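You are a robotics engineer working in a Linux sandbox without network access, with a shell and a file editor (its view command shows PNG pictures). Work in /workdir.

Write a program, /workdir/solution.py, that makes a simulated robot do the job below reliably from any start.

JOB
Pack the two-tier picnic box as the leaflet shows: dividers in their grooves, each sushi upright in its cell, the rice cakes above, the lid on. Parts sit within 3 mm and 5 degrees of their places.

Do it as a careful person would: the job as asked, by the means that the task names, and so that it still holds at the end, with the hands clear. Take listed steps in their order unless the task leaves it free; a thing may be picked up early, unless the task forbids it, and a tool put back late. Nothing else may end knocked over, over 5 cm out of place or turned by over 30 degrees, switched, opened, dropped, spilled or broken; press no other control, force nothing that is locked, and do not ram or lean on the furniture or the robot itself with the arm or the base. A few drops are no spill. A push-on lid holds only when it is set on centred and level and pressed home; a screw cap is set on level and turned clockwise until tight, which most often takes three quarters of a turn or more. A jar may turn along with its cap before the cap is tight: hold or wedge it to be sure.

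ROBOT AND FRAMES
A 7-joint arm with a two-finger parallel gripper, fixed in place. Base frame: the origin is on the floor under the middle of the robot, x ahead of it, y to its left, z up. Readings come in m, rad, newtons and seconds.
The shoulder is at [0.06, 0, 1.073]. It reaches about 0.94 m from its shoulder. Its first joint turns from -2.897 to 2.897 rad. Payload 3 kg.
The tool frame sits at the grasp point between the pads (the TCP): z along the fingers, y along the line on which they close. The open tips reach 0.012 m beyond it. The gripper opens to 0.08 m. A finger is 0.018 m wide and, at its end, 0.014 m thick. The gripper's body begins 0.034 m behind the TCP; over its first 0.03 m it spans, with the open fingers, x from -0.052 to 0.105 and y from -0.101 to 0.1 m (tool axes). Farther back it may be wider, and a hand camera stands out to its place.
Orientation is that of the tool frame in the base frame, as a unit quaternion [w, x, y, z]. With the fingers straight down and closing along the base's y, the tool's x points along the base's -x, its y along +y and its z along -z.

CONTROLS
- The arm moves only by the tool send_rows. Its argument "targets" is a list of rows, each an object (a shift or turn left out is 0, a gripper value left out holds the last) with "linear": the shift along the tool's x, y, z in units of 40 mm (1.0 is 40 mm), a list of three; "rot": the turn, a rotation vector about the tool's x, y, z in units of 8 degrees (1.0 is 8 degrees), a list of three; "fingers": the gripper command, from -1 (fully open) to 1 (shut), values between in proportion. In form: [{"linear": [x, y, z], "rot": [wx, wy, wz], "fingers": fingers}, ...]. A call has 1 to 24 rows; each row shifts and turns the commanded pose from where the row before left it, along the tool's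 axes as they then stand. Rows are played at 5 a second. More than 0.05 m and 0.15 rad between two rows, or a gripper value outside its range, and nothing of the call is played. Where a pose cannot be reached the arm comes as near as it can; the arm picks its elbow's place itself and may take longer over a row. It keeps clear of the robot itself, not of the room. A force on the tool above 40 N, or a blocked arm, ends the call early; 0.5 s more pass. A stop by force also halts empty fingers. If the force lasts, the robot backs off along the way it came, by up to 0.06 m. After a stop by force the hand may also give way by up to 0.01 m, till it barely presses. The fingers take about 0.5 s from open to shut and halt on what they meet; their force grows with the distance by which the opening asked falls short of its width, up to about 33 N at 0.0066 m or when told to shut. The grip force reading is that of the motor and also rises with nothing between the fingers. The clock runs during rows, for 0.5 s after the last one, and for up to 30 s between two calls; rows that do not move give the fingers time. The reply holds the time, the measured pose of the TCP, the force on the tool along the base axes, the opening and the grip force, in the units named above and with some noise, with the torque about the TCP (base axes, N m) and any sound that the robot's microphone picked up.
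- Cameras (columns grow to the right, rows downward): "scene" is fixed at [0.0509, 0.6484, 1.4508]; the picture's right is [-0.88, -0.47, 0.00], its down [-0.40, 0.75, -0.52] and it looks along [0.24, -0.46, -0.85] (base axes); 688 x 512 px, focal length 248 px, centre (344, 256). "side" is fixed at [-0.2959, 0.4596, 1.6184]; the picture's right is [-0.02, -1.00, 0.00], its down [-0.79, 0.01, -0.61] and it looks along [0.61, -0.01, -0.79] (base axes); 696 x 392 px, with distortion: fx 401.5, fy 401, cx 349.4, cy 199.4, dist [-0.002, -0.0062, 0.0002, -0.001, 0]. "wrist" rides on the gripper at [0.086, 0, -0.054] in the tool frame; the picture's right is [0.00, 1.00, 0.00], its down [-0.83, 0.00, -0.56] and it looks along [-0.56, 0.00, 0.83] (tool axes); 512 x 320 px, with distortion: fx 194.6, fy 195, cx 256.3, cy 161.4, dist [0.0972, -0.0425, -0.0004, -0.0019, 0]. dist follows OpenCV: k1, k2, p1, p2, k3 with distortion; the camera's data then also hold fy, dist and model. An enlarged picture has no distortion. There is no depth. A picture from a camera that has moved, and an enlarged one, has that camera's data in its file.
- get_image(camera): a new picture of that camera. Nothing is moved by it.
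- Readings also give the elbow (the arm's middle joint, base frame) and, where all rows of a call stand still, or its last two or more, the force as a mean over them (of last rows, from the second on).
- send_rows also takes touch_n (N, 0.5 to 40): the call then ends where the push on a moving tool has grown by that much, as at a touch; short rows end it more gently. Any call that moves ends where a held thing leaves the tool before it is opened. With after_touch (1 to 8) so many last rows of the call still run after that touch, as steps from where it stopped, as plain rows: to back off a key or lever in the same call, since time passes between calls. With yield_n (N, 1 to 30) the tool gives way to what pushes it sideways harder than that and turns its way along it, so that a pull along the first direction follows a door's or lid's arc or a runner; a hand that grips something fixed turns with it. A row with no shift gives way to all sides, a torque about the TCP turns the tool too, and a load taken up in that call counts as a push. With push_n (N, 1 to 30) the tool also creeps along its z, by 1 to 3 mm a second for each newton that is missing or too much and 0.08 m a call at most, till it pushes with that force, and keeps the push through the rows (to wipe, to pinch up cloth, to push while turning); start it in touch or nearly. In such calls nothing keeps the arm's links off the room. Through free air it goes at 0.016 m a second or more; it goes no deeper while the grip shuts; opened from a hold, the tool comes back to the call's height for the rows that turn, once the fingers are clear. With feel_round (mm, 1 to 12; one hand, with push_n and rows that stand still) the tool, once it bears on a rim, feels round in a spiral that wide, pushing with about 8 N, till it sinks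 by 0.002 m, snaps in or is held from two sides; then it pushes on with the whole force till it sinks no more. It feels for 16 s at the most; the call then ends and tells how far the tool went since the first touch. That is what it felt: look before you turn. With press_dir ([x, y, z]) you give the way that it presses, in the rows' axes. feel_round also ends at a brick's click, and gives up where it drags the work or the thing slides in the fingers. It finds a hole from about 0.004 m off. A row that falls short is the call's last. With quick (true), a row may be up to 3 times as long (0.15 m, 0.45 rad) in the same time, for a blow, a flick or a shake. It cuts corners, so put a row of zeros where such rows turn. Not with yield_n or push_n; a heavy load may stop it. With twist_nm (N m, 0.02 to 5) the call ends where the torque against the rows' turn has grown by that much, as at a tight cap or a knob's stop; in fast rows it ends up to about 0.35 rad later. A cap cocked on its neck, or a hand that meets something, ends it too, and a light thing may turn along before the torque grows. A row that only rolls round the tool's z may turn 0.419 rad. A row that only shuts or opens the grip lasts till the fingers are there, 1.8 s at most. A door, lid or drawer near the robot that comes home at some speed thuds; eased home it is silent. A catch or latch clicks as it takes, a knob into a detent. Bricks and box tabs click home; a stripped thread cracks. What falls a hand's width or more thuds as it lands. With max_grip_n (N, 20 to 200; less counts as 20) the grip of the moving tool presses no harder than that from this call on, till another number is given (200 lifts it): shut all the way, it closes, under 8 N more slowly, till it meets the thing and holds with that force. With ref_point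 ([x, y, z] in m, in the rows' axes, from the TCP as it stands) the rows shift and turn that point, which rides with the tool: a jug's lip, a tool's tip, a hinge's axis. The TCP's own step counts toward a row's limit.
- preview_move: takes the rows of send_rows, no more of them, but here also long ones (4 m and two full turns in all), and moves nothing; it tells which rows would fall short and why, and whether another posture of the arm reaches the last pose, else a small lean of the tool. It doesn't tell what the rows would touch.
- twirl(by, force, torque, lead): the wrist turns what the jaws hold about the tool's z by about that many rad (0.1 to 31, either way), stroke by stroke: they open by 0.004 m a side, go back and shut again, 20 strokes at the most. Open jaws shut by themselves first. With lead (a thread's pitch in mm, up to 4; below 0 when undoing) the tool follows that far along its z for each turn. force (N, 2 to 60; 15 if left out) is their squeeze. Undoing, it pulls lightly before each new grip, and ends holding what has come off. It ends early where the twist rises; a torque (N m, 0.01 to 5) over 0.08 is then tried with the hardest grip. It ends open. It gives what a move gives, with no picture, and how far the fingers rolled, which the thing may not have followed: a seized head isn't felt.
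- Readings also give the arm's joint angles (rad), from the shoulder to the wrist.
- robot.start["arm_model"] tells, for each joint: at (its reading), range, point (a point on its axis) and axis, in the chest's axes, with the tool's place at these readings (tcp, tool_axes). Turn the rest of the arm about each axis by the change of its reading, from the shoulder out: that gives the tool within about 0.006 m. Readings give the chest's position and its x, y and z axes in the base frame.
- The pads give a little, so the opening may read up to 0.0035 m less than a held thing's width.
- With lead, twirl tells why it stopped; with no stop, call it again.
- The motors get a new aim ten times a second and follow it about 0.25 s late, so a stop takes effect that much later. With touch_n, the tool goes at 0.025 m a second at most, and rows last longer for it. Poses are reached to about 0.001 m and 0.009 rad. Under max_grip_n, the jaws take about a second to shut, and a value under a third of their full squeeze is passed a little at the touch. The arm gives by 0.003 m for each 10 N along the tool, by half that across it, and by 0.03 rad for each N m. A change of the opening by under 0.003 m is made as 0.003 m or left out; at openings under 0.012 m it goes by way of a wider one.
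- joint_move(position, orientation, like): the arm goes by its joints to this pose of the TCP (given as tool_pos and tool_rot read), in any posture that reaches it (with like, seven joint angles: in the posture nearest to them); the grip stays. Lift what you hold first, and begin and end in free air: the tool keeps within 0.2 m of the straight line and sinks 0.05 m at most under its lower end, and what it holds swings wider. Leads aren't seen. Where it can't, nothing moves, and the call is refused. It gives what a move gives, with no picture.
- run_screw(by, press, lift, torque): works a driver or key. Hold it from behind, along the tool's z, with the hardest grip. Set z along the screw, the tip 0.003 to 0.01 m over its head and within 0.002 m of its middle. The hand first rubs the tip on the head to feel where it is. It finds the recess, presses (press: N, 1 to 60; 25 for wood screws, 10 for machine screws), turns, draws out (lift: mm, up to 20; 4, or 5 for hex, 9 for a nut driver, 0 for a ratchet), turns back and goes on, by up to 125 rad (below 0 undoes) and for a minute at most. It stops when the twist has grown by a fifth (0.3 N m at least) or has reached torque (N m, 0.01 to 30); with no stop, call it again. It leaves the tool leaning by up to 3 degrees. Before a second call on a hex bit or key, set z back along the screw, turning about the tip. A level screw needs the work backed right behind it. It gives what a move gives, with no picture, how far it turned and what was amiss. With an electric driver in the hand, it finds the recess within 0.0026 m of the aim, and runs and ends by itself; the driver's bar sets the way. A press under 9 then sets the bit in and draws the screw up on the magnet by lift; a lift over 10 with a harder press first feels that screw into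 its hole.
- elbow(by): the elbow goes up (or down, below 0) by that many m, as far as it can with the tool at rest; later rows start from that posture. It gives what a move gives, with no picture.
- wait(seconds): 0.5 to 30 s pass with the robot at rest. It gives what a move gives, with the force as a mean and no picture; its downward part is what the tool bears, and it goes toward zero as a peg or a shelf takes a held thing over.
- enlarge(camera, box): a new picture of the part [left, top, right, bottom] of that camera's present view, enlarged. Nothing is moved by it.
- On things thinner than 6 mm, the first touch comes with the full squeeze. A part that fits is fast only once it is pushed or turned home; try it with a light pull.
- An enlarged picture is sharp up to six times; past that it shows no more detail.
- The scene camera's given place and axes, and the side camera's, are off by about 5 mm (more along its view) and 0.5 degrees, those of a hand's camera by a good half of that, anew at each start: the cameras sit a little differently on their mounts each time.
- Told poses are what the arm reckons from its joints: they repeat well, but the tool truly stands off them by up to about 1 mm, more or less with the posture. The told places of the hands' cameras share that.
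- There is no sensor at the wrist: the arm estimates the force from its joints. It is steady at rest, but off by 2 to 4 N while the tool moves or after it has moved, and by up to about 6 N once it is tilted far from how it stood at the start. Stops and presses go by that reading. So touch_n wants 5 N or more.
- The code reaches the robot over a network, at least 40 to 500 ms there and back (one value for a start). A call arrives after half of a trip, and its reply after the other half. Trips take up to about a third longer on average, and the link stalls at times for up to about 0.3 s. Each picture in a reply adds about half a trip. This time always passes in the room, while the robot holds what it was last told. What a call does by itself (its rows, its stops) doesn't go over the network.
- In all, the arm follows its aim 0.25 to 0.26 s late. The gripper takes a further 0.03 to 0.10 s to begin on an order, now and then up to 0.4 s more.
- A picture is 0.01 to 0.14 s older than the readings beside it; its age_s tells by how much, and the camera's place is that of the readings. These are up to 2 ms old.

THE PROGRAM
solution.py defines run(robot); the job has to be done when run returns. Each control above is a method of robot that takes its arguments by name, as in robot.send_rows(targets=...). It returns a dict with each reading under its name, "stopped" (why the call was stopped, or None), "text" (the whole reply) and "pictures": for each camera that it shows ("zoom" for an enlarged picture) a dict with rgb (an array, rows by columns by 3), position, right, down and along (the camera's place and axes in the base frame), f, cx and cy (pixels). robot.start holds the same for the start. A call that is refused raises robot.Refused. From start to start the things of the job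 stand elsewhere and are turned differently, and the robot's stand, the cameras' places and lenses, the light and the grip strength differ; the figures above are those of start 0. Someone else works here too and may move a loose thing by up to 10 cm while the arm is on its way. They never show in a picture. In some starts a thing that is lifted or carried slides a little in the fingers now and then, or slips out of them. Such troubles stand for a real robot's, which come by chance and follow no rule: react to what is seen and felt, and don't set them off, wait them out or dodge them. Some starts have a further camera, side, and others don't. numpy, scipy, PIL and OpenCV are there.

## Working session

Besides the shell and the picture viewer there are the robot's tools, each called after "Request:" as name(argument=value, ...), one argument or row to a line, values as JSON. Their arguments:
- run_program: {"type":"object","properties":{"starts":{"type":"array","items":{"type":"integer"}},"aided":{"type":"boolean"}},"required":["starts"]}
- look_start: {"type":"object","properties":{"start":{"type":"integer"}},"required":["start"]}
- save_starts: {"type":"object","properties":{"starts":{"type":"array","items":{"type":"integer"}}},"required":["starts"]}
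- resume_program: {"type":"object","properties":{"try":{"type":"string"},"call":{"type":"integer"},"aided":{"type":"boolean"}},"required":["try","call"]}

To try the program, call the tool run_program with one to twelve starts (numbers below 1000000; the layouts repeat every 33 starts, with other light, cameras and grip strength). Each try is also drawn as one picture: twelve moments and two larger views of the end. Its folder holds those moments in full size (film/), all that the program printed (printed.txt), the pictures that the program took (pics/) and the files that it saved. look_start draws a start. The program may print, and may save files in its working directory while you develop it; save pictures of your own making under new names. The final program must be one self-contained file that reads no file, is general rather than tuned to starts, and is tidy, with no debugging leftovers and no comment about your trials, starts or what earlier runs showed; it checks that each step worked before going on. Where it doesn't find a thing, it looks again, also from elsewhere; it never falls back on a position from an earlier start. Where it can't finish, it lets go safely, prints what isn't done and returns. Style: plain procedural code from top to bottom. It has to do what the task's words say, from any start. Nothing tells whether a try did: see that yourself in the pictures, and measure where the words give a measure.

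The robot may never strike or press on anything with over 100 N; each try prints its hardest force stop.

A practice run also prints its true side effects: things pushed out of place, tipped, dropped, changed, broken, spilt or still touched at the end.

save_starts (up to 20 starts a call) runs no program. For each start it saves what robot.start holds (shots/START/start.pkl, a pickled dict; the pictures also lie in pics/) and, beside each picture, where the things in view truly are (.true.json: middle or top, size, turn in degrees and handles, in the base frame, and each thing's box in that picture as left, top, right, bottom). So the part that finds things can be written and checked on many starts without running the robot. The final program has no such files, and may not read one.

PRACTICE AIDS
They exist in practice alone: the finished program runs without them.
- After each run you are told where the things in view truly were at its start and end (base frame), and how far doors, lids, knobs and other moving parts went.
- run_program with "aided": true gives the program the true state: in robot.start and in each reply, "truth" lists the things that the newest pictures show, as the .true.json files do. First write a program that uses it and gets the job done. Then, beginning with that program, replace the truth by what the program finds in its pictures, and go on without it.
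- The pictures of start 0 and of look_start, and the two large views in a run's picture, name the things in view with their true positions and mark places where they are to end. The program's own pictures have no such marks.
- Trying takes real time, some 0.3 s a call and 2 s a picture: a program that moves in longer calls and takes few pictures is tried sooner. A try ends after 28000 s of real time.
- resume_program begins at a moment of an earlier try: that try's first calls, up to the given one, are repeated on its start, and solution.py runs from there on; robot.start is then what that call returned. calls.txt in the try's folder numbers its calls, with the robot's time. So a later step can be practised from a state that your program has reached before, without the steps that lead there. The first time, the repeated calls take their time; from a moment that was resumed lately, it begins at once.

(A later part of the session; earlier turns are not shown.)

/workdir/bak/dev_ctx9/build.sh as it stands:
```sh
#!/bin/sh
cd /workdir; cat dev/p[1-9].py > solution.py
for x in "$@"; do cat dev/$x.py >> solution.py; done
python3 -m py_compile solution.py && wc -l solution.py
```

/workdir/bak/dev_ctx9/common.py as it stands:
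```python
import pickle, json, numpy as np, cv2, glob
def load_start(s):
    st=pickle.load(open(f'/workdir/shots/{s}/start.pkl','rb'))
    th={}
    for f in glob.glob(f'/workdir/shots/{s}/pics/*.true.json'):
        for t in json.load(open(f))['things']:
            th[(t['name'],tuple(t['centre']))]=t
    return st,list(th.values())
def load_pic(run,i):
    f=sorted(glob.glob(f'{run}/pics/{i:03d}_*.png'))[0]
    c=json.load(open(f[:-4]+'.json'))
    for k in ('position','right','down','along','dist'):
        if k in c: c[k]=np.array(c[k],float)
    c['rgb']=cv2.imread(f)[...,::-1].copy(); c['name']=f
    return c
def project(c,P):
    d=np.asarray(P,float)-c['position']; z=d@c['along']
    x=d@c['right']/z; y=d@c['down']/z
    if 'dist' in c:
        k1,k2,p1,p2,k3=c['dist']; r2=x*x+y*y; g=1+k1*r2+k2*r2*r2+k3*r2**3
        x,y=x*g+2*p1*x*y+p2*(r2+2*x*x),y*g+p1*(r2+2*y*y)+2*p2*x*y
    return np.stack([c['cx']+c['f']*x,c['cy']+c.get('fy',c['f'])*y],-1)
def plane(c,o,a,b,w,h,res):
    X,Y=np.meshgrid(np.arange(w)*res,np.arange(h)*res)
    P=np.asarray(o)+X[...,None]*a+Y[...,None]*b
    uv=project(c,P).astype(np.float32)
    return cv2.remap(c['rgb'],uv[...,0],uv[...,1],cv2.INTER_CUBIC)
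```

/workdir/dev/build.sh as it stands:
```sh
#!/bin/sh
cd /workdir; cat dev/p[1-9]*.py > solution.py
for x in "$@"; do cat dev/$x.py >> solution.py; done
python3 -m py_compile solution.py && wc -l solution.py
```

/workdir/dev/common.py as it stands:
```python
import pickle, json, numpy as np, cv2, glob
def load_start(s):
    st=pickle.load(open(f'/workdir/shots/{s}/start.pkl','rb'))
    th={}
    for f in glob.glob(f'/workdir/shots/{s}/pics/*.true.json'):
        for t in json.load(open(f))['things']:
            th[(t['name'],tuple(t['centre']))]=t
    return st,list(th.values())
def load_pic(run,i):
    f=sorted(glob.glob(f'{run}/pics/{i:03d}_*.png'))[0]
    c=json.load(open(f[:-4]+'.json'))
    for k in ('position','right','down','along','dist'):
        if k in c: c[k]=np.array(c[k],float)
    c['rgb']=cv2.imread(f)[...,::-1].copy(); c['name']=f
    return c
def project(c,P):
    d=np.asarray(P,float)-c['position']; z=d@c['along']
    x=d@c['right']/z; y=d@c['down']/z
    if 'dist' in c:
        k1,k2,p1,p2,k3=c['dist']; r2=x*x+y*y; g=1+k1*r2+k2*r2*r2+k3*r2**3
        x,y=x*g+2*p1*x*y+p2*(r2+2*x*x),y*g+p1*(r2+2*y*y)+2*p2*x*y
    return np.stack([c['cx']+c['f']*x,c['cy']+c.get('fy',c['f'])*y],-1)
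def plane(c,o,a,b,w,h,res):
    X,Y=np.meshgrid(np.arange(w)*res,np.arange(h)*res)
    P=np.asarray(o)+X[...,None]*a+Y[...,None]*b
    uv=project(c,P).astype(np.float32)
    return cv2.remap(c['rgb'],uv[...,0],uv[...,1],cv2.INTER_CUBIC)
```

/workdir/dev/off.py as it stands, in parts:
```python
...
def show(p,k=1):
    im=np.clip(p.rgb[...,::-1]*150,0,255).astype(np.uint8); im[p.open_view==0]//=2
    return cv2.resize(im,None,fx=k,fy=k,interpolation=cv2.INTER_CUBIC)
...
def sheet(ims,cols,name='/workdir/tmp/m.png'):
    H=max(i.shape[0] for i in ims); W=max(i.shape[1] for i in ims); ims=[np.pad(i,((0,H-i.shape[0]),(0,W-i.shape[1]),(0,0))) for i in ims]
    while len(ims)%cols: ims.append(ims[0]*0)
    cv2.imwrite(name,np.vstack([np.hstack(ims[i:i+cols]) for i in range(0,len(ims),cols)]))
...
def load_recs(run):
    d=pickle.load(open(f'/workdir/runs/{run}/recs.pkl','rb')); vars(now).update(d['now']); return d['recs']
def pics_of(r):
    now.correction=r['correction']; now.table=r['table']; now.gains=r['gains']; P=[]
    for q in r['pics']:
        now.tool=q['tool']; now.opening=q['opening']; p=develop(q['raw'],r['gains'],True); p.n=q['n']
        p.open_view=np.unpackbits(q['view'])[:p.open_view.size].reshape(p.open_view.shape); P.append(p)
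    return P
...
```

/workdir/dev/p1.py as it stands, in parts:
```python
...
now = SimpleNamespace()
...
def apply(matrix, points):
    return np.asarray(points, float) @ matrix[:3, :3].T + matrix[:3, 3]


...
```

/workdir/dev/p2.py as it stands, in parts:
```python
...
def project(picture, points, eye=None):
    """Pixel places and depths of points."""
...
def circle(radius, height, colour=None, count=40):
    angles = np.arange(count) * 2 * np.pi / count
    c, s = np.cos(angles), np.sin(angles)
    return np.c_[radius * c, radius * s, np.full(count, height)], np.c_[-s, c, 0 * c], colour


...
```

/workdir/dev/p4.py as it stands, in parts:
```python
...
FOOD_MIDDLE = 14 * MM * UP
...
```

```bash
cd /workdir; cat > tmp/t53.py <<'E'
import sys; sys.path.insert(0,'dev')
from off import *
R=load_recs('041_start67'); ims=[]
for r in R:
    if r['tag'] in('food','locate') and r['pics'][-1]['n'] in (172,176,188):
        P=pics_of(r); c=apply(r['place'],FOOD_MIDDLE); d=np.linalg.norm(now.leaflet-c,axis=1).min()
        print(r['tag'],r['pics'][-1]['n'],round(r['share'],2),c,d)
        if r['share']>.1 and len(ims)<6:
          for p in P[:2]:
            im=show(p)
            for u in project(p,now.leaflet[::3])[0]:
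                if abs(u).max()<2000: cv2.circle(im,tuple(u.astype(int)),1,(255,0,0),-1)
            cv2.circle(im,tuple(project(p,c)[0].astype(int)),9,(0,255,255),1); ims.append(im)
sheet(ims,3)
for r in R:
    if r['tag']=='food' and r['kind']=='cucumber' and r['share']>.5:
        c=apply(r['place'],FOOD_MIDDLE); print(round(r['share'],2),round((c[2]-.74)*1e3),round(np.linalg.norm(now.leaflet-c,axis=1).min()*1e3),end=' | ')
E
python3 tmp/t53.py; cat dev/p4.py
```

```text
locate 172 0.15 [0.2304 0.2043 0.7652] 0.4717091241206076
locate 172 0.14 [0.7773 0.399  0.7701] 0.0035628733475950324
food 176 0.72 [0.7567 0.3739 0.8237] 0.05423827892722751
food 188 0.64 [0.746  0.3777 0.825 ] 0.057915337486898526
0.79 20 407 | 0.82 20 408 | 0.8 20 407 | 0.79 20 406 | 0.8 20 405 | 0.8 15 275 | 0.72 84 54 | 0.64 85 58 | 0.59 32 6 | 0.61 22 11 | 0.59 31 5 | 0.58 28 5 | 0.79 28 3 | 0.53 31 2 | 0.55 30 2 | 0.58 37 8 | 0.62 30 9 | 0.59 27 13 | 0.64 21 16 | 0.55 20 16 | 0.51 32 102 | 0.58 22 14 | 0.61 33 4 | 0.57 28 8 | 0.75 22 12 | 0.73 39 8 | 0.62 32 5 | 

# ---------------------------------------------------------------- the food

# Each kind: the colour that shows from above, the radius of that patch, and the shape.
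FOOD = {
    'tuna': ('tuna', 15.5 * MM, 'dome'), 'salmon': ('salmon', 15.5 * MM, 'dome'), 'egg': ('egg', 15.5 * MM, 'dome'),
    'cucumber': ('green', 8.5 * MM, 'roll'), 'plum': ('plum', 9.2 * MM, 'roll'),
    'pink': ('pink', 20 * MM, 'cake'), 'green': ('green', 20 * MM, 'cake'),
}

# Each shape: its profile as (height, radius) in mm, and the height at which its colour begins.
SHAPES = {
    'dome': ([(0, 10), (4.2, 15.4), (11, 16.3), (13.6, 16.7), (16, 17), (19.5, 16), (22.5, 14.1), (25.3, 10.9),
              (27.2, 7.2), (28.2, 3)], 13.6),
    'roll': ([(0, 16), (1, 17), (26.6, 17), (27.6, 16)], 27.6),
    'cake': ([(0, 16), (6, 20), (13, 22.3), (16.7, 21.2), (26.8, 14.5), (29.2, 9.3), (30, 1)], 13),
}
ROLL_RICE = 15.4 * MM
FOOD_MIDDLE = 14 * MM * UP
BODIES = {shape: np.vstack([circle(r * MM, z * MM)[0] for z, r in profile]) for shape, (profile, _) in SHAPES.items()}


def tint(kind, boxed):
    """The colour that tells a piece of food from the table, or from the red box."""
    return 'crimson' if boxed and kind == 'tuna' else FOOD[kind][0]


def food_model(kind, colour=None, boxed=False):
    """The edges of a piece of food; against the dark box, those of its white part too."""
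    colour, (_, radius, shape) = colour or tint(kind, boxed), FOOD[kind]
    profile, waist = np.array(SHAPES[shape][0]) * MM, SHAPES[shape][1] * MM

    def edges(eye):
        outline = silhouette(BODIES[shape], eye, 'darkness' if shape == 'roll' else colour)
        heights, above, below = outline[0][:, 2], unit(eye - profile[-1, 0] * UP)[2], -unit(eye)[2]
        if shape == 'roll':
            face = [circle(radius, waist, colour), circle(ROLL_RICE, waist, 'white')] if above > 0.2 else []
            return face + [part(outline, ((heights > 3 * MM) | (above < 0.4)) & ((heights < waist - 3 * MM) | (above < 0)))]
        belt = circle(np.interp(waist, *profile.T), waist, colour, 50)
        facing = np.sum(unit(belt[0] * [1, 1, 0]) * unit(eye - belt[0]), 1) > 0.08
        found = [part(outline, heights > waist + 0.3 * MM), part(belt, facing)]
        if shape == 'dome' and above > 0.3 or shape == 'cake' and below > 0.2:
            points, tangents, _ = circle(*profile[-1 if shape == 'dome' else 0, ::-1], count=20)
            found.append((points, -tangents, colour))
        if boxed:
            found.append(part((*outline[:2], 'paleness'), heights < waist - MM))
        return found

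    return edges


def packed_model(kind):
    """The model of a piece of food as it shows against the red tier and its golden dividers."""
    if kind in ('pink', 'green', 'salmon'):
        return lambda eye: [silhouette(BODIES[FOOD[kind][2]], eye, 'paleness', 1.5 * MM)]
    return food_model(kind, {'tuna': 'blueness', 'egg': 'yellowness'}.get(kind))


def squashed_model(kind, width):
    """The model of a piece of food that is squeezed to this width along its y axis."""
    scale, edges = np.array([1, min(1, width / np.ptp(BODIES[FOOD[kind][2]][:, 1])), 1]), food_model(kind)
    return lambda eye: [(points * scale, unit(ways * scale), colour) for points, ways, colour in edges(eye / scale)]


def spot_food(picture):
    """Round patches of the foods' colours and sizes, as (kind, rough middle, merit)."""
    origin, found = camera(picture)[:3, 3], []
    ring = circle(1.0, 0.0, count=20)[0]
    for kind, (colour, radius, shape) in FOOD.items():
        match = likeness(picture, colour)
        mask = np.zeros_like(picture.open_view)
        cv2.drawContours(mask, [outline for outline, _ in blobs(picture, match > 0.5, 8)], -1, 1, -1)
        depth = cv2.distanceTransform(mask, cv2.DIST_L2, 5)
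        rows, columns = np.nonzero((depth >= cv2.dilate(depth, np.ones((7, 7)))) & (depth > 1.5))
        if not len(rows):
            continue
        height = now.table + (31 if shape == 'roll' else 23) * MM
        for middle, room in zip(onto_level(picture, np.c_[columns, rows], height), depth[rows, columns]):
            way = middle - origin
            if not 0.4 < room * project(picture, middle)[1] / picture.focal[0] / radius < 1.6 or length(way) > 0.55:
                continue
            around = ring if shape == 'roll' else ring @ turn(shortest_turn(UP, -way)).T

            def share(image, *sizes):
                spots = project(picture, middle + radius * np.vstack([around * size for size in sizes]))[0]
                shown = sample(picture.open_view, spots) > 0
                return sample(image, spots)[shown].mean() if shown.mean() > 0.6 else np.nan

            for _ in range(3):
                points = middle + radius * np.vstack([around * size for size in (0.7, 1.0, 1.2)])
                weights = sample(match, project(picture, points)[0]) + 1e-3
                middle = onto_level(picture, project(picture, weights @ points / weights.sum())[0], height)[0]
            merit = share(match, 0.45, 0.7) - share(match, 1.4, 1.6)
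            if shape == 'roll':
                merit *= min(1, 2 * share(likeness(picture, 'white'), 1.4))
            elif kind in ('egg', 'tuna'):
                merit -= max(0, share(likeness(picture, 'black'), 1.2, 1.4) - 0.5)
            if merit > 0.5:
                found.append((kind, middle, merit))
    found.sort(key=lambda item: -item[2])
    return [item for i, item in enumerate(found)
            if all(length((item[1] - other[1])[:2]) > 22 * MM for other in found[:i])]


def overlap(pictures, kind, place, boxed):
    """From 0 to 1: how well the colours that a piece of food would show agree with those in the pictures."""
    colour, (_, radius, shape) = tint(kind, boxed), FOOD[kind]
    body, waist, both, either = BODIES[shape], SHAPES[shape][1] * MM, 0, 1
    for picture in pictures:
        eye, (expected, near) = apply(inverse(place), camera(picture)[:3, 3]), np.zeros((2, *picture.open_view.shape), np.uint8)
        lower, upper = body[body[:, 2] <= waist], body[body[:, 2] >= waist]
        if shape == 'roll':
            layers = [(body, 2)] + [(upper, 0), (circle(radius, waist)[0], 1)] * int(eye[2] > waist)
        else:
            layers = [(lower, 2), (upper, 1)][::1 if eye[2] > waist else -1]
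            layers += [(body[body[:, 2] == 0], 1)] * int(shape == 'cake' and eye[2] < 0)
        for points, value in layers:
            cover(picture, apply(place, points), expected, value)
        cover(picture, apply(place, 1.25 * (body - FOOD_MIDDLE) + FOOD_MIDDLE), near, 1)
        expected *= picture.open_view
        seen = (likeness(picture, colour) > 0.5) & (near & picture.open_view > 0)
        plain = likeness(picture, 'wrap' if shape == 'roll' else 'rice')[expected == 2]
        both += np.sum(seen & (expected == 1)) + 0.25 * plain.sum()
        either += np.sum(seen | (expected == 1)) + 0.25 * plain.size
    return both / either


def fit_food(kind, pictures, middle, boxed):
    """The pose of a piece of food near this point, however it lies, and how well it matches."""
    model, results = food_model(kind, boxed=boxed), []

    def attempt(middle, tilt, spread, bonus):
        start = pose(middle - turn(tilt) @ FOOD_MIDDLE, turn(tilt))
        place, share = fit(pictures, model, start, [20 * MM] * 3 + [spread] * 2 + [0], np.array([9, 6, 3, 2, 1]) * MM)
        results.append((share ** 0.3 * overlap(pictures, kind, place, boxed) ** 0.7 + bonus, place))

    attempt(middle, np.zeros(3), 0, 0.035)
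    for tilt, count in ((0, 1), (35, 5), (80, 6), (125, 6), (165, 3)):
        merit, place = max(results, key=lambda result: result[0])
        if merit > 0.9 and tilt:
            break
        for heading in np.arange(count) * 2 * np.pi / count:
            attempt(apply(place, FOOD_MIDDLE) if merit > 0.5 else middle, spin(heading)[:, 0] * tilt * DEG, 40 * DEG, 0.0)
    return max(results, key=lambda result: result[0])[::-1]
```

View /workdir/tmp/m.png

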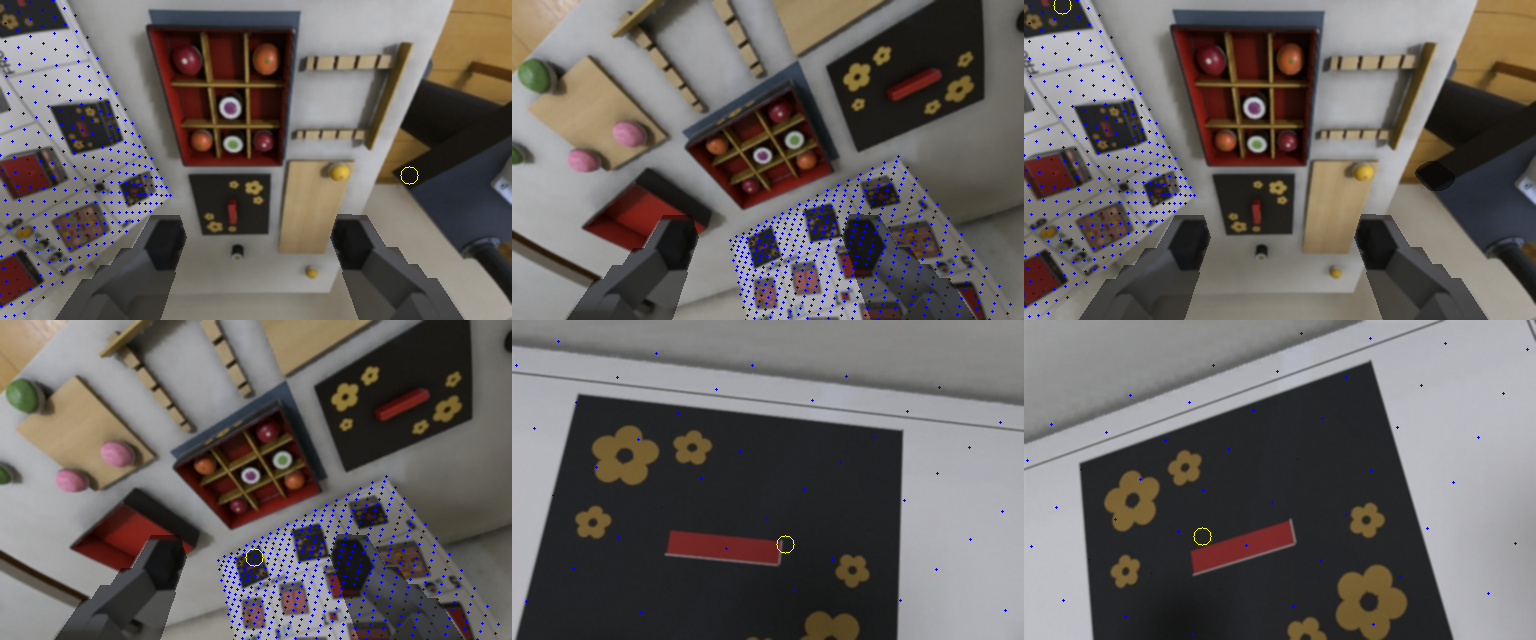

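```bash
cd /workdir && dev/build.sh && wc -l dev/p*.py && cat dev/p7.py
```

```text
2318 solution.py
   210 dev/p1.py
   271 dev/p2.py
   183 dev/p3.py
   145 dev/p4.py
   242 dev/p5.py
   304 dev/p6.py
   188 dev/p6b.py
   775 dev/p7.py
  2318 total


# ---------------------------------------------------------------- planning grips

@dataclass
class Grip:
    cost: float
    tool: np.ndarray        # the tool's pose in the thing's frame
    wide: float             # the openings for coming near, for holding and for letting go
    hold: float
    release: float


@dataclass
class Target:
    host: object            # a tier, or None for the table
    place: np.ndarray       # in the host's frame
    level: float = 0.0      # how far above the place the finger tips have to stay


# Each shape of food: the height at which it is held, and the three openings, in mm.
FOOD_GRIPS = {'dome': (14, 48, 33.6, 37), 'roll': (20, 48, 33.6, 37), 'cake': (10, 58, 43.3, 48)}

# A divider is held this far (mm) from one end, which then lies right under the camera.
CAMERA_ASIDE = 86
LEANS = np.array([hand(0, lean * DEG) for lean in range(-54, 39, 2)])


def grip_at(cost, point, contact, rotation, openings):
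    """A grip that has a point of the thing at a contact point of the tool (both in mm)."""
    return Grip(cost, pose((point - rotation @ contact) * MM, rotation), *np.array(openings) * MM)


def list_grips(kind):
    grips, leans = [], np.array([0, -6, 6, -12, 12, -18, 18, -24, 24]) * DEG
    if kind in FOOD:
        waist, *openings = FOOD_GRIPS[FOOD[kind][2]]
        steep = np.array([side * angle for angle in range(32, 170, 8) for side in (1, -1)]) * DEG
        for lean, aside, depth in product(np.r_[leans, steep], (0, 4, -4), (8, 5)):
            cost = 0.1 * abs(aside) + 0.1 * (8 - depth) + 0.3 * abs(lean)
            grips.append(grip_at(cost, [0, 0, waist], [aside, 0, depth], hand(0, lean), openings))
    elif kind in DIVIDER_LENGTH:
        for lean in leans:
            point = [CAMERA_ASIDE - DIVIDER_LENGTH[kind] / 2 / MM, 0, 24]
            grips.append(grip_at(abs(lean), point, [0, 0, 0], hand(0, lean), (14, 0, 12)))
    elif kind == 'lid':
        for lean in leans:
            grips.append(grip_at(abs(lean), [0, 0, 19], [0, 0, 5], hand(0, lean), (34, 0, 26)))
            grips.append(grip_at(abs(lean) + 1, [0, 0, 19], [0, 0, 5], hand(np.pi / 2, lean), (76, 0, 72)))
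    else:
        for (x, y, cost), way, lean, roll in product(((0, -80.5, 0), (-92.5, 0, 0.3)), (1, -1), leans, (0, 4, 8)):
            along = np.array([-y, x, 0]) / np.hypot(x, y)
            rotation = turn(along * roll * DEG) @ hand(bearing(way * along), lean)
            grips.append(grip_at(cost + 2 * abs(lean) + 0.2 * roll, [x, y, 44], [0, 0, 2], rotation, (22, 0, 16)))
    roomy = [grip for grip in grips
             if box_distance(hand_boxes(grip.wide)[4:], apply(inverse(grip.tool), SURFACES[kind])) > 4 * MM]
    return sorted(roomy, key=lambda grip: grip.cost)


GRIPS = {kind: list_grips(kind) for kind in SURFACES}


def odd_food_grips(thing):
    """Shallow and slanting grips, for a piece of food that lies where there is little room."""
    back = inverse(thing.place)
    body, middle = apply(thing.place, BODIES[FOOD[thing.kind][2]]) - centre(thing), centre(thing)
    for heading, lean, roll in product(range(0, 360, 10), (0, 15, -15, 30, 45), (0, 10, -10)):
        rotation = hand(heading * DEG, lean * DEG) @ turn([roll * DEG, 0, 0])
        local = body @ rotation
        for aside, depth in product({0, 6 * np.sign(lean)}, (8, 11, 14, 17, 20)):
            points = local + np.array([aside, 0, depth]) * MM
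            points = points[(np.abs(points[:, 0]) < 8.5 * MM) & (points[:, 2] < 10.5 * MM)]
            if len(points) < 4 or np.ptp(points[:, 1]) < np.ptp(local[:, 1]) - 2.2 * MM:
                continue
            left, right = (points[side * points[:, 1] > (side * points[:, 1]).max() - 0.8 * MM] for side in (1, -1))
            width, skew = np.ptp(points[:, 1]), angle_between(left.mean(0) - right.mean(0), np.array([0, 1, 0]))
            if skew < 17 * DEG:
                offset = np.array([aside * MM, (left[:, 1].max() + right[:, 1].min()) / -2, depth * MM])
                cost = 2 + 0.3 * (np.ptp(local[:, 1]) - width) / MM + 0.12 * depth + 6 * skew
                yield Grip(cost, back @ pose(middle - rotation @ offset, rotation),
                           width + 6 * MM, width + 1.2 * MM, width + 4 * MM)


def odd_divider_grips():
    """Grips on a fallen divider: by its faces from above or below, which rights it, or by its edges."""
    for along, lean in product((0, 15, -15, 30, -30, 45, -45, 60, -60), np.array([0, 10, -10, 20, -20]) * DEG):
        cost = abs(along) / 30 + 2 * abs(lean)
        for roll, depth in product((0, 12, -12, 24, -24), (12, 8)):
            for height, over, extra in ((23.6 - depth, 0, 0), (depth, 180, 6)):
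                rotation = turn([(over + roll) * DEG, 0, 0]) @ hand(0, lean)
                yield grip_at(cost + extra + abs(roll) / 20 + 4 / depth, [along, 0, height], [0, 0, 12], rotation, (20, 0, 12))
        for side in (1, -1) if abs(lean) < 15 * DEG else ():
            rotation = turn([side * np.pi / 2, 0, 0]) @ hand(0, lean)
            yield grip_at(cost + 3, [along, 0, 11.8], [9 * np.sign(lean), 0, 14.5], rotation, (32, 0, 27))


def likenesses(kind):
    """The turns about the upright that leave a thing as it is."""
    return np.array([pose([0, 0, 0], spin(angle * DEG)) for angle in range(0, 360, 4 if kind in FOOD else 180)])


def target_place(target):
    return target.place if target.host is None else target.host.place @ target.place


def set_poses(kind, target, grip):
    """Tool poses that set a thing on its target, and their costs; food may be let go a little above it."""
    place = target_place(target)
    tools = pose(place[:3, 3], np.eye(3)) @ likenesses(kind) @ pose([0, 0, 0], place[:3, :3]) @ grip
    if kind not in FOOD:
        return tools, np.zeros(len(tools))
    least = max(0.5 * MM, place[2, 3] + target.level - lowest(tools[0], hand_boxes(0.04)[:1]))
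    drops = np.repeat(least + np.array([0, 2, 5, 9]) * MM, len(tools))
    tools = np.tile(tools, (4, 1, 1))
    tools[:, 2, 3] += drops
    return tools, 0.25 * drops / MM


def hindrances(thing, target):
    """The points that the hand has to keep clear of at a target."""
    passed = things('long', 'short') if target.level else []
    return around(obstacles(thing, *passed), target_place(target)[:3, 3])


def surroundings(thing):
    """The points that the hand has to keep clear of at a thing, with the board that raised food may lie on."""
    points, middle = around(obstacles(thing), centre(thing)), centre(thing)
    if thing.kind in FOOD and apply(thing.place, SURFACES[thing.kind])[:, 2].min() > now.table + 2 * MM:
        return np.vstack([points, sheet_points([45 * MM] * 2, now.table + 9 * MM, 5 * MM) + middle * [1, 1, 0]])
    return points


def plan(thing, target):
    """The best way to take a thing so that it can be set on its target, as (cost, its pose, grip)."""
    here, there = surroundings(thing), hindrances(thing, target)
    places, best = thing.place @ likenesses(thing.kind), (np.inf, None, None)
    for grip in GRIPS[thing.kind]:
        tools, costs = set_poses(thing.kind, target, grip.tool)
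        easiest = grip.cost + np.min(strain(tools) + costs)
        if easiest >= best[0]:
            continue
        cost, index = best_tool(places @ grip.tool, 0, grip.wide, here, 5 * MM, MM, best[0] - easiest)
        if index is not None:
            total = best_tool(tools, costs + cost + grip.cost, grip.release, there, 3.5 * MM, 0.8 * MM, best[0])[0]
            best = min(best, (total, places[index], grip), key=lambda option: option[0])
    return best


# ---------------------------------------------------------------- taking and setting down

def backed(tool, distance):
    return nudged(tool, [0, 0, -distance, 0, 0, 0])


def rise(height):
    follow([within_reach(tool) for tool in line(now.tool, raised(now.tool, height), 0.015)])


def drop_held():
    """Note that the held thing has left the fingers."""
    thing, now.held = now.held, None
    relocate(thing, pose([*(now.tool @ inverse(now.grip))[:2, 3], now.table], thing.place[:3, :3]))
    thing.astray = True
    raise Trouble(f'the {thing.kind} piece is not in the fingers')


def check_grip():
    """See whether the held thing is still there, and how it sits in the fingers."""
    thing, edges, spread = now.held, model(now.held.kind), FREE / 4
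    if now.opening < MM:
        drop_held()
    picture = take(apply(carried(), hull(thing.kind, 10 * MM)))
    if thing.kind in FOOD:
        spread = [3 * MM, 0.3 * MM, 3 * MM, 0, 8 * DEG, 0]
        if abs(now.grip[2, 1]) < 0.05:
            edges = squashed_model(thing.kind, now.opening + 0.5 * MM)
    elif thing.kind in DIVIDER_LENGTH:
        spread = [0, 0.3 * MM, 0, 0, 0, 0.5 * DEG]
    place, share = fit([picture], edges, carried(), spread, np.r_[10 * MM, FINE])
    if thing.kind in FOOD:
        if share < 0.35 and overlap([picture], thing.kind, carried(), True) < 0.5:
            drop_held()
        change = inverse(carried()) @ place
        if share < 0.6 or length(apply(change, FOOD_MIDDLE) - FOOD_MIDDLE) < 4.5 * MM and tilt(change) < 14 * DEG:
            return
    if share > 0.35:
        now.grip = inverse(place) @ now.tool


def match_end(tier):
    """Measure the held divider's near end against the tier's wall beneath it."""
    side = np.sign(apply(now.grip, now.mount[:3, 3])[0])
    end, half = np.array([side * DIVIDER_LENGTH[now.held.kind] / 2, 0, DIVIDER_HEIGHT - 2 * MM]), side * np.array([0, MM, 0])
    picture = take(apply(carried(), end + slab([18 * MM] * 2, -35 * MM, 0)))
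    place = fit([picture], lambda eye: [edge(end - half, end + half, 'yellowness', 0.1 * MM)], carried(),
                [5 * MM, 0, 0, 0, 0, 0], FINE)[0]
    now.grip = inverse(place) @ now.tool
    cover(picture, apply(place, hull(now.held.kind, MM)), picture.open_view, 0)
    relocate(tier, fit([picture], tier_edges, tier.place, [2 * MM, 2 * MM, 0, 0, 0, 0], FINE[1:])[0])


def square_up():
    """Stand the held divider on its rack again, which levels it in the fingers."""
    tool = now.held.home @ now.grip
    travel(raised(tool, 0.05))
    follow(line(now.tool, raised(tool, -2 * MM), 0.004), touch_n=10)
    rise(0.05)


def squeezing():
    """Whether the grip force shows something between the fingers; it is read till its noise has evened out."""
    total = 0.0
    for _ in range(12):
        keep(now.robot.wait(seconds=0.5))
        total += now.squeeze - 0.22
        if abs(total) > 0.9:
            break
    return total > 0


def close_softly(grip):
    """Shut the fingers just enough to bear a piece of food: close to it first, then by their smallest step."""
    for tighter in np.arange(5) * MM:
        set_opening(grip.hold + 1.1 * MM - tighter)
        set_opening(now.opening - 2.1 * MM)
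        if squeezing():
            return
        set_opening(grip.wide)
    follow(line(now.tool, backed(now.tool, 0.04), 0.015))
    raise Trouble('the fingers find nothing to hold')


def reach_in(thing, tool):
    """Bring the open fingers down round a thing."""
    touch = 8 + 10 * angle_between(tool[:3, 2], -UP)
    if not follow(line(now.tool, backed(tool, 0.025), 0.02)) and not follow(line(now.tool, tool, 0.005), touch_n=touch):
        settle(tool)
    if miss(tool)[0] > 2 * MM:
        follow(line(now.tool, backed(tool, 0.04), 0.015))
        raise Trouble(f'the fingers meet something beside the {thing.kind} piece')


def hold(thing, grip):
    """Shut the fingers on a thing and lift it."""
    if thing.kind in FOOD:
        close_softly(grip)
    else:
        set_opening(grip.hold)
    thing.host, now.held, now.grip, now.release = None, thing, inverse(thing.place) @ now.tool, grip.release
    if thing.kind in FOOD and abs(now.grip[2, 1]) < 0.05:
        now.grip[:3, 3] -= now.grip[:3, 1] * (now.grip[:3, 1] @ now.grip[:3, 3])
    if thing.kind in DIVIDER_LENGTH and thing.astray:
        axis = np.round(now.grip[:3, 1])
        now.grip[:3, :3] = turn(shortest_turn(now.grip[:3, 1], axis)) @ now.grip[:3, :3]
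        contact = apply(grip.tool, [0, 0, 12 * MM])
        now.grip[:3, 3] = contact - now.grip[:3, 2] * 12 * MM
    rise(0.035)
    check_grip()


def pick(thing, place, grip, pictures):
    """Take a thing, after a last look from just above it."""
    travel(backed(place @ grip.tool, 0.04), grip.wide)
    if not thing.astray:
        last, edges = look(thing), model(thing.kind)
        if fit([last], edges, place, np.zeros(6), FINE[1:2])[1] < 0.3:
            raise Trouble(f'the {thing.kind} piece is not where it was')
        place = fit([*pictures, last], edges, place, [5 * MM] * 3 + [0] * 3 if thing.kind in FOOD else FLAT / 4, FINE[1:])[0]
        thing.home = place
    relocate(thing, place)
    reach_in(thing, place @ grip.tool)
    hold(thing, grip)


def set_pose(target):
    """The best tool pose for setting the held thing on its target."""
    tools, costs = set_poses(now.held.kind, target, now.grip)
    index = best_tool(tools, costs, now.release, hindrances(now.held, target), 3.5 * MM, 0.3 * MM, spare=0)[1]
    if index is None:
        raise Trouble(f'the {now.held.kind} piece cannot be set down as it is held')
    return tools[index]


def let_go():
    relocate(now.held, carried())
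    now.held = None
    if set_opening(now.release):
        set_opening(now.release)
    follow([within_reach(tool) for tool in line(now.tool, backed(now.tool, 0.012), 0.006)])
    rise(0.05)


def hover(target):
    """Bring the held thing just over its target, and make sure of both."""
    def over():
        tool = set_pose(target)
        bottom = apply(tool @ inverse(now.grip), SURFACES[now.held.kind])[:, 2].min()
        rim = now.table + 0.035 if target.host is None else target.host.place[2, 3] + TIER_HEIGHT
        return raised(tool, rim + (14 * MM if now.held.kind in FOOD else 20 * MM) - bottom)

    # The lid hides what is beneath it, so its tier has been measured beforehand.
    blind = target.host is None or now.held.kind == 'lid'
    if blind or now.held.kind in FOOD:
        travel(over())
    if not blind and not (now.held.kind in FOOD and unmoved(target.host)):
        track(target.host, over())
        travel(over())
    check_grip()
    if now.held.kind in DIVIDER_LENGTH and target.host is not None:
        match_end(target.host)


def set_down(target):
    """Carry the held thing to its target and let it go there."""
    thing, kind = now.held, now.held.kind
    for attempt, aside in enumerate(np.array([0, 0] if kind in BOX else [0, 0, 1, -1, 2, -2]) * MM):
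        hover(target)
        tool = nudged(set_pose(target), [0, aside * (kind not in FOOD), 0, 0, 0, 0])
        above = within_reach(raised(tool, now.tool[2, 3] - tool[2, 3] - 5 * MM))
        if kind in FOOD:
            stopped = follow(line(now.tool, above, 0.01) + line(above, tool, 0.005), touch_n=8) or settle(tool, 0.3 * MM)
< truncated lines 333-457 >
...low(line(now.tool, raised(tools[index], -9 * MM), 0.002), touch_n=6)
    follow([raised(now.tool, 0.8 * MM)])
    let_go()


def push_upright(thing, lid):
    """Push the foot of a leaning divider up to the lid's handle, and take it by its upper edge."""
    half = max(lid_halves(lid), key=lambda half: apply(inverse(half), centre(thing))[1])
    along = apply(inverse(half), centre(thing))[0]
    rotations = [hand(heading, lean * DEG) for heading, lean in product((0, np.pi), (0, 6, -6, 12, -12))]
    tools = np.array([half @ pose([along, -21 * MM, 1.3 * MM - lowest(pose([0, 0, 0], rotation), hand_boxes(0)[:1])], rotation)
                      for rotation in rotations])
    points = around(obstacles(lid, thing), centre(lid))
    index = best_tool(tools, 0, 0.06, np.vstack([points, points - 28 * MM * half[:3, 1]]), 0.02, 2 * MM)[1]
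    if index is None:
        raise Trouble('the handle of the lid is out of reach')

    def at(aside, height):
        return pose(tools[index][:3, 3] + (aside * half[:3, 1] + height * UP) * MM, tools[index][:3, :3])

    travel(at(26, 35), 0.06)
    follow(line(now.tool, at(26, -4), 0.003), touch_n=6)
    level = (now.tool - at(26, 0))[2, 3] / MM + 1.3
    for aside, height, step in ((26, 0, 2), (0, 0, 3), (4, 0, 2), (4, 18.5, 6), (28.5, 18.5, 8)):
        follow(line(now.tool, at(aside, level + height), step * MM))
    thing.place = facing(half @ pose([along, 7.5 * MM, 0], np.eye(3)), thing.place[:3, 1])
    hold(thing, Grip(0, inverse(thing.place) @ now.tool, 0.06, 0, 12 * MM))


def right_divider(thing):
    """Take the next step toward standing a fallen divider on its rack."""
    lid = things('lid')[0]
    local = apply(inverse(lid.place), centre(thing))
    if tilt(thing.place) < 50 * DEG and np.all(np.abs(local - [0, 0, 21 * MM]) < np.array([25, 22, 7]) * MM):
        examine(lid)
        push_upright(thing, lid)
        return put_away()
    roll = np.arctan2(thing.place[2, 1], thing.place[2, 2])
    if abs(abs(roll) - np.pi / 2) < 15 * DEG:
        thing.place = turned_about_middle(thing.kind, thing.place, [np.sign(roll) * np.pi / 2 - roll, 0, 0])
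    place, grip = easiest_grip(thing, odd_divider_grips(), thing.place[None])
    if grip is None:
        return nudge(thing, 25 * MM)
    by_edges = abs(grip.tool[2, 1]) > 0.9
    if by_edges:
        examine(lid)
    tool = place @ grip.tool
    travel(backed(tool, 0.04), grip.wide)
    if by_edges:
        follow(line(now.tool, backed(tool, 0.012), 0.01))
        settle(backed(tool, 0.012))
        if follow(line(now.tool, backed(tool, -7 * MM), 0.002), touch_n=6):
            follow([raised(now.tool, 1.2 * MM)])
    else:
        reach_in(thing, tool)
    hold(thing, grip)
    if by_edges:
        tip_over_handle(lid)
    elif grip.tool[2, 2] < 0:
        put_away()
    else:
        lay_flat(lid)


def lay_flat(lid):
    """Set the held divider down aslant on the lid, so that it falls flat."""
    slant = pose([0, 45 * MM, 2 * MM], turn([-14 * DEG, 0, 0])) @ pose([0, 0, DIVIDER_HEIGHT], turn([np.pi, 0, 0]))
    tools = np.array([half @ slant @ twin @ now.grip for half, twin in product(lid_halves(lid), likenesses(now.held.kind))])
    index = best_tool(tools, 0, 0.04, around(obstacles(), centre(lid)), 0.01, 2 * MM)[1]
    if index is None:
        raise Trouble('the lid is out of reach')
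    travel(raised(tools[index], 0.03))
    follow(line(now.tool, tools[index], 0.004), touch_n=8)
    now.release = 0.03
    let_go()


# ---------------------------------------------------------------- the job

DIVIDER_TOP = 25.2 * MM
PATIENCE = 40

# The leaflet's steps: what goes in which tier, where (mm; x to the right, y to the back) and how turned.
STEPS = [
    ('long', 'lower', 0, 26, 8, 0), ('long', 'lower', 0, -26, 8, 0),
    ('short', 'lower', -30, 0, 8, 90), ('short', 'lower', 30, 0, 8, 90),
    ('tuna', 'lower', -60, -52, 8, 0), ('tuna', 'lower', 60, 52, 8, 0),
    ('salmon', 'lower', -60, 52, 8, 0), ('salmon', 'lower', 60, -52, 8, 0),
    ('plum', 'lower', 0, 0, 8, 0),
    ('cucumber', 'lower', -60, 0, 8, 0), ('cucumber', 'lower', 60, 0, 8, 0),
    ('egg', 'lower', 0, 52, 8, 0), ('egg', 'lower', 0, -52, 8, 0),
    ('upper', 'lower', 0, 0, 47, 0),
    ('plain', 'upper', 0, 0, 8, 90),
    ('pink', 'upper', -45, 37, 8, 0), ('pink', 'upper', -45, -37, 8, 0),
    ('green', 'upper', 45, 37, 8, 0), ('green', 'upper', 45, -37, 8, 0),
    ('lid', 'upper', 0, 0, 47, 0),
]


def step_target(step):
    kind, tier, x, y, z, angle = step
    level = DIVIDER_TOP if kind in FOOD and tier == 'lower' else 0.0
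    return Target(things(tier)[0], pose(np.array([x, y, z]) * MM, spin(angle * DEG)), level)


def open_steps():
    return [step for step in STEPS if step not in now.packed or not now.packed[step].checked]


def choose(kind):
    """The loose thing of this kind that is nearest to the robot."""
    if not loose(kind) and kind in DIVIDER_LENGTH:
        find_dividers()
    look_round(lambda: loose(kind))
    if not loose(kind):
        if kind not in DIVIDER_LENGTH:
            now.things.append(Thing(kind, pose(now.outline.mean(0), np.eye(3)), astray=True))
        raise Trouble(f'no {kind} piece is to be seen')
    return min(loose(kind), key=lambda thing: length(centre(thing) - now.shoulder))


def grooves_in_reach(place, but=()):
    """Whether the dividers that are left could be set into the lower tier if it stood so."""
    tier, known = things('lower')[0], now.things
    old, now.things = tier.place, [thing for thing in known if thing not in but]
    relocate(tier, place)
    reached = all(plan(loose(step[0])[0], step_target(step))[0] < 3.5 for step in STEPS[:4]
                  if step not in now.packed and loose(step[0]))
    now.things = known
    relocate(tier, old)
    return reached


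def nearer_places(tier):
    """Places at which the lower tier's grooves are in reach, the easiest first, as (cost, pose, food in the way)."""
    toward, box, options = unit((now.shoulder - centre(tier)) * [1, 1, 0]), extent('lower')[None], []
    fixed = around(obstacles(*stack(tier), *things(*FOOD)), centre(tier), 0.25, 0.25)
    for shift, way, angle in product(np.arange(0, 100, 7.5) * MM, range(-60, 61, 20), range(-25, 26, 5)):
        place = pose(tier.place[:3, 3] + shift * spin(way * DEG) @ toward, spin(angle * DEG) @ tier.place[:3, :3])
        food = [thing for thing in loose(*FOOD) if box_distance(box, apply(inverse(place), [centre(thing)])) < 28 * MM]
        cost = abs(shift - 0.03) / 0.045 + abs(way) / 200 + abs(angle) / 60 + len(food) + 5 * (shift > 0.046)
        options.append((cost, place, food))
    for cost, place, food in sorted(options, key=lambda option: option[0]):
        if box_distance(box, apply(inverse(place), fixed)) > 9 * MM and all(
                grooves_in_reach(pose(place[:3, 3] - spare * toward, place[:3, :3]), food) for spare in (6 * MM, 0)):
            ring = apply(place, ring_points(TIER_HALF + 5 * MM, 8 * MM, 4 * MM))
            for thing in food:
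                ring = ring[np.linalg.norm(ring - centre(thing), axis=1) > 0.03]
            yield cost + 60 * max(0, colour_share('wood', ring) - 0.02), place, food


def bring_near():
    """Shift the lower tier a little if its grooves are out of reach, clearing food out of the way."""
    tier = things('lower')[0]
    if grooves_in_reach(tier.place):
        return
    _, place, food = min(islice(nearer_places(tier), 50), key=lambda option: option[0], default=(0, None, []))
    if place is None:
        raise Stuck('the lower tier cannot be brought within reach')
    for thing in food:
        restage(thing, examine(thing))
        if thing.astray:
            raise Trouble(f'the {thing.kind} piece is in the way')
    pictures = examine(tier)
    target = Target(None, pose([*place[:2, 3], tier.place[2, 3]], place[:3, :3]))
    _, start, grip = plan(tier, target)
    if grip is None:
        raise Trouble('the lower tier cannot be taken')
    pick(tier, start, grip, pictures)
    set_down(target)
    examine(tier)


def inspect(thing, target):
    """Measure a thing that has been set in its place. Returns whether it shows as it should."""
    host, pictures = target.host, []
    headings = across(thing, (-30, 0, 30)) if thing.kind in DIVIDER_LENGTH else None
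    for _ in range(1 if thing.kind in FOOD else 2):
        travel(viewpoint(centre(thing), 0.17 if thing.kind in FOOD else 0.25, 15 * DEG,
                         headings, pictures, [thing]), FULL_OPENING)
        pictures.append(look(host))
    if thing.kind not in (*TIERS, 'lid') and not refit(host, pictures):
        return False
    start, edges, spread = thing.place, model(thing.kind), [3 * MM] * 3 + [2 * DEG] * 3
    if thing.kind in FOOD:
        pictures, start = [look(thing, 14 * MM)], pose(start[:3, 3], np.eye(3))
        edges, spread = packed_model(thing.kind), [10 * MM, 10 * MM, 0, 0, 0, 0]
    thing.place, share = fit(pictures, edges, start, spread, np.r_[10 * MM, FINE])
    return share > 0.5


def adjust(thing, target):
    """Check a thing in its place, and slide or press it home if it is a little off."""
    for attempt in range(5 if thing.kind in FOOD else 3):
        if not inspect(thing, target):
            break
        goal, box = target_place(target), corners(*extent(thing.kind))
        shift = (goal - thing.place)[:3, 3] * [1, 1, 0]
        proud = np.max((apply(thing.place, box) - apply(goal, box))[:, 2])
        top = extent(thing.kind)[1] * UP
        if thing.kind in FOOD:
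            thing.checked = length(shift) < (1.7 * MM if attempt < 3 else 2.6 * MM)
        else:
            thing.checked = length(shift) < 2.2 * MM and proud < 2 * MM
        if thing.checked:
            thing.place = thing.place if thing.kind in FOOD else goal
            return
        if thing.kind in TIERS:
            axis = np.argmax(np.abs(shift @ thing.place[:3, :2]))
            top[axis] = TIER_RED_HALF[axis] * np.sign((now.shoulder - centre(thing)) @ thing.place[:3, axis])
        gain, depth = (1.2, 3.6 + 0.2 * attempt) if thing.kind in FOOD else (thing.kind in BOX, 3)
        drag(thing, apply(thing.place, top), gain * shift, depth * MM)
        thing.place = goal
    now.packed = {step: other for step, other in now.packed.items() if other is not thing}
    thing.host, thing.astray = None, True
    raise Trouble(f'the {thing.kind} piece does not sit right')


def landed(thing):
    """Count a fallen thing as packed if it has come to lie in or, for food, near its place."""
    due, box = open_steps()[0], corners(*extent(thing.kind))
    for step in STEPS:
        if step[:2] == (thing.kind, due[1]) and step not in now.packed:
            target = step_target(step)
            if thing.kind in FOOD:
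                offset = length(centre(thing) - apply(target_place(target), FOOD_MIDDLE))
                near, thing.checked = offset < 14 * MM and tilt(thing.place) < 15 * DEG, False
            else:
                place = facing(thing.place, target_place(target)[:3, 1])
                near = thing.checked = np.abs(apply(place, box) - apply(target_place(target), box)).max() < 2 * MM
            if near:
                place = pose([*thing.place[:2, 3], target_place(target)[2, 3]], np.eye(3))
                relocate(thing, place if thing.kind in FOOD else target_place(target))
                thing.host, thing.astray, now.packed[step] = target.host, False, thing
                return True
    return False


def recover(thing):
    """Find a thing that has gone astray, and take the next step toward having it stand as usual."""
    last, pictures = centre(thing), seek(thing)
    placed, close = landed(thing), min(length((point - centre(things('lower')[0]))[:2]) for point in (last, centre(thing))) < 0.17
    if close and (thing.kind in FOOD or not placed):
        for (kind, tier, *_), other in now.packed.items():
            other.checked &= kind not in FOOD or tier == 'lower' and things('upper')[0].host is not None
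    if placed:
        return
    if thing.kind in DIVIDER_LENGTH:
        right_divider(thing)
    elif thing.kind in FOOD and (over_box(centre(thing)) or tilt(thing.place) > 35 * DEG):
        restage(thing, pictures)
    elif thing.kind in FOOD:
        thing.astray = False
    elif thing.host is not None or tilt(thing.place) < 2 * DEG and thing.place[2, 3] < now.table + 12 * MM:
        level = pose(thing.place[:3, 3], spin(bearing(thing.place[:3, 0])))
        relocate(thing, fit(pictures, model(thing.kind), level, LEVEL, FINE)[0])
        thing.astray = False
    else:
        _, place, grip = plan(thing, Target(None, thing.home))
        if grip is None:
            raise Trouble(f'the {thing.kind} piece cannot be taken')
        pick(thing, place, grip, pictures)
        put_away()


def pack(step):
    """Do one step of the leaflet, or check it anew."""
    target = step_target(step)
    if step not in now.packed:
        if step[0] in ('long', 'short'):
            bring_near()
        if step[0] == 'lid':
            examine(target.host)
        thing = choose(step[0])
        pictures = examine(thing)
        cost, place, grip = plan(thing, target)
        if thing.kind in FOOD and (tilt(thing.place) > 35 * DEG or cost > (np.inf if thing.home is not None else 11) or grip is None):
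            return restage(thing, pictures)
        if grip is None:
            raise Trouble(f'the {thing.kind} piece cannot be taken')
        pick(thing, place, grip, pictures)
        set_down(target)
        now.packed[step] = thing
    adjust(now.packed[step], target)


def advance():
    """Do what is due: free the hand, see to what has gone astray, or go on with the leaflet."""
    strays = [thing for thing in now.things if thing.astray]
    if now.outline is None:
        survey()
    elif now.held is not None:
        put_away()
    elif strays:
        recover(max(strays, key=lambda thing: centre(thing)[2]))
    else:
        pack(open_steps()[0])


def give_up():
    """Lower what is still held till it touches down, and let go."""
    if now.held is not None:
        follow(line(now.tool, raised(now.tool, now.table - now.tool[2, 3]), 0.005), touch_n=8)
        let_go()


def work():
    """Advance, whatever goes wrong on the way, for as long as headway is made."""
    tries = most = 0
    while open_steps():
        try:
            advance()
        except (Trouble, now.robot.Refused) as trouble:
            print(f'Trying again: {trouble}.')
            tries += 1
        done = len(STEPS) - len(open_steps())
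        tries, most = (0, done) if done > most else (tries + 1, most)
        if tries > PATIENCE:
            raise Stuck('no headway is made')


def run(robot):
    now.packed, now.outline, now.held = {}, None, None
    try:
        begin(robot)
        work()
    except Stuck as reason:
        print(f'Stopped: {reason}. Not done: {", ".join(step[0] for step in open_steps())}.')
        give_up()
    rise(0.08)
```

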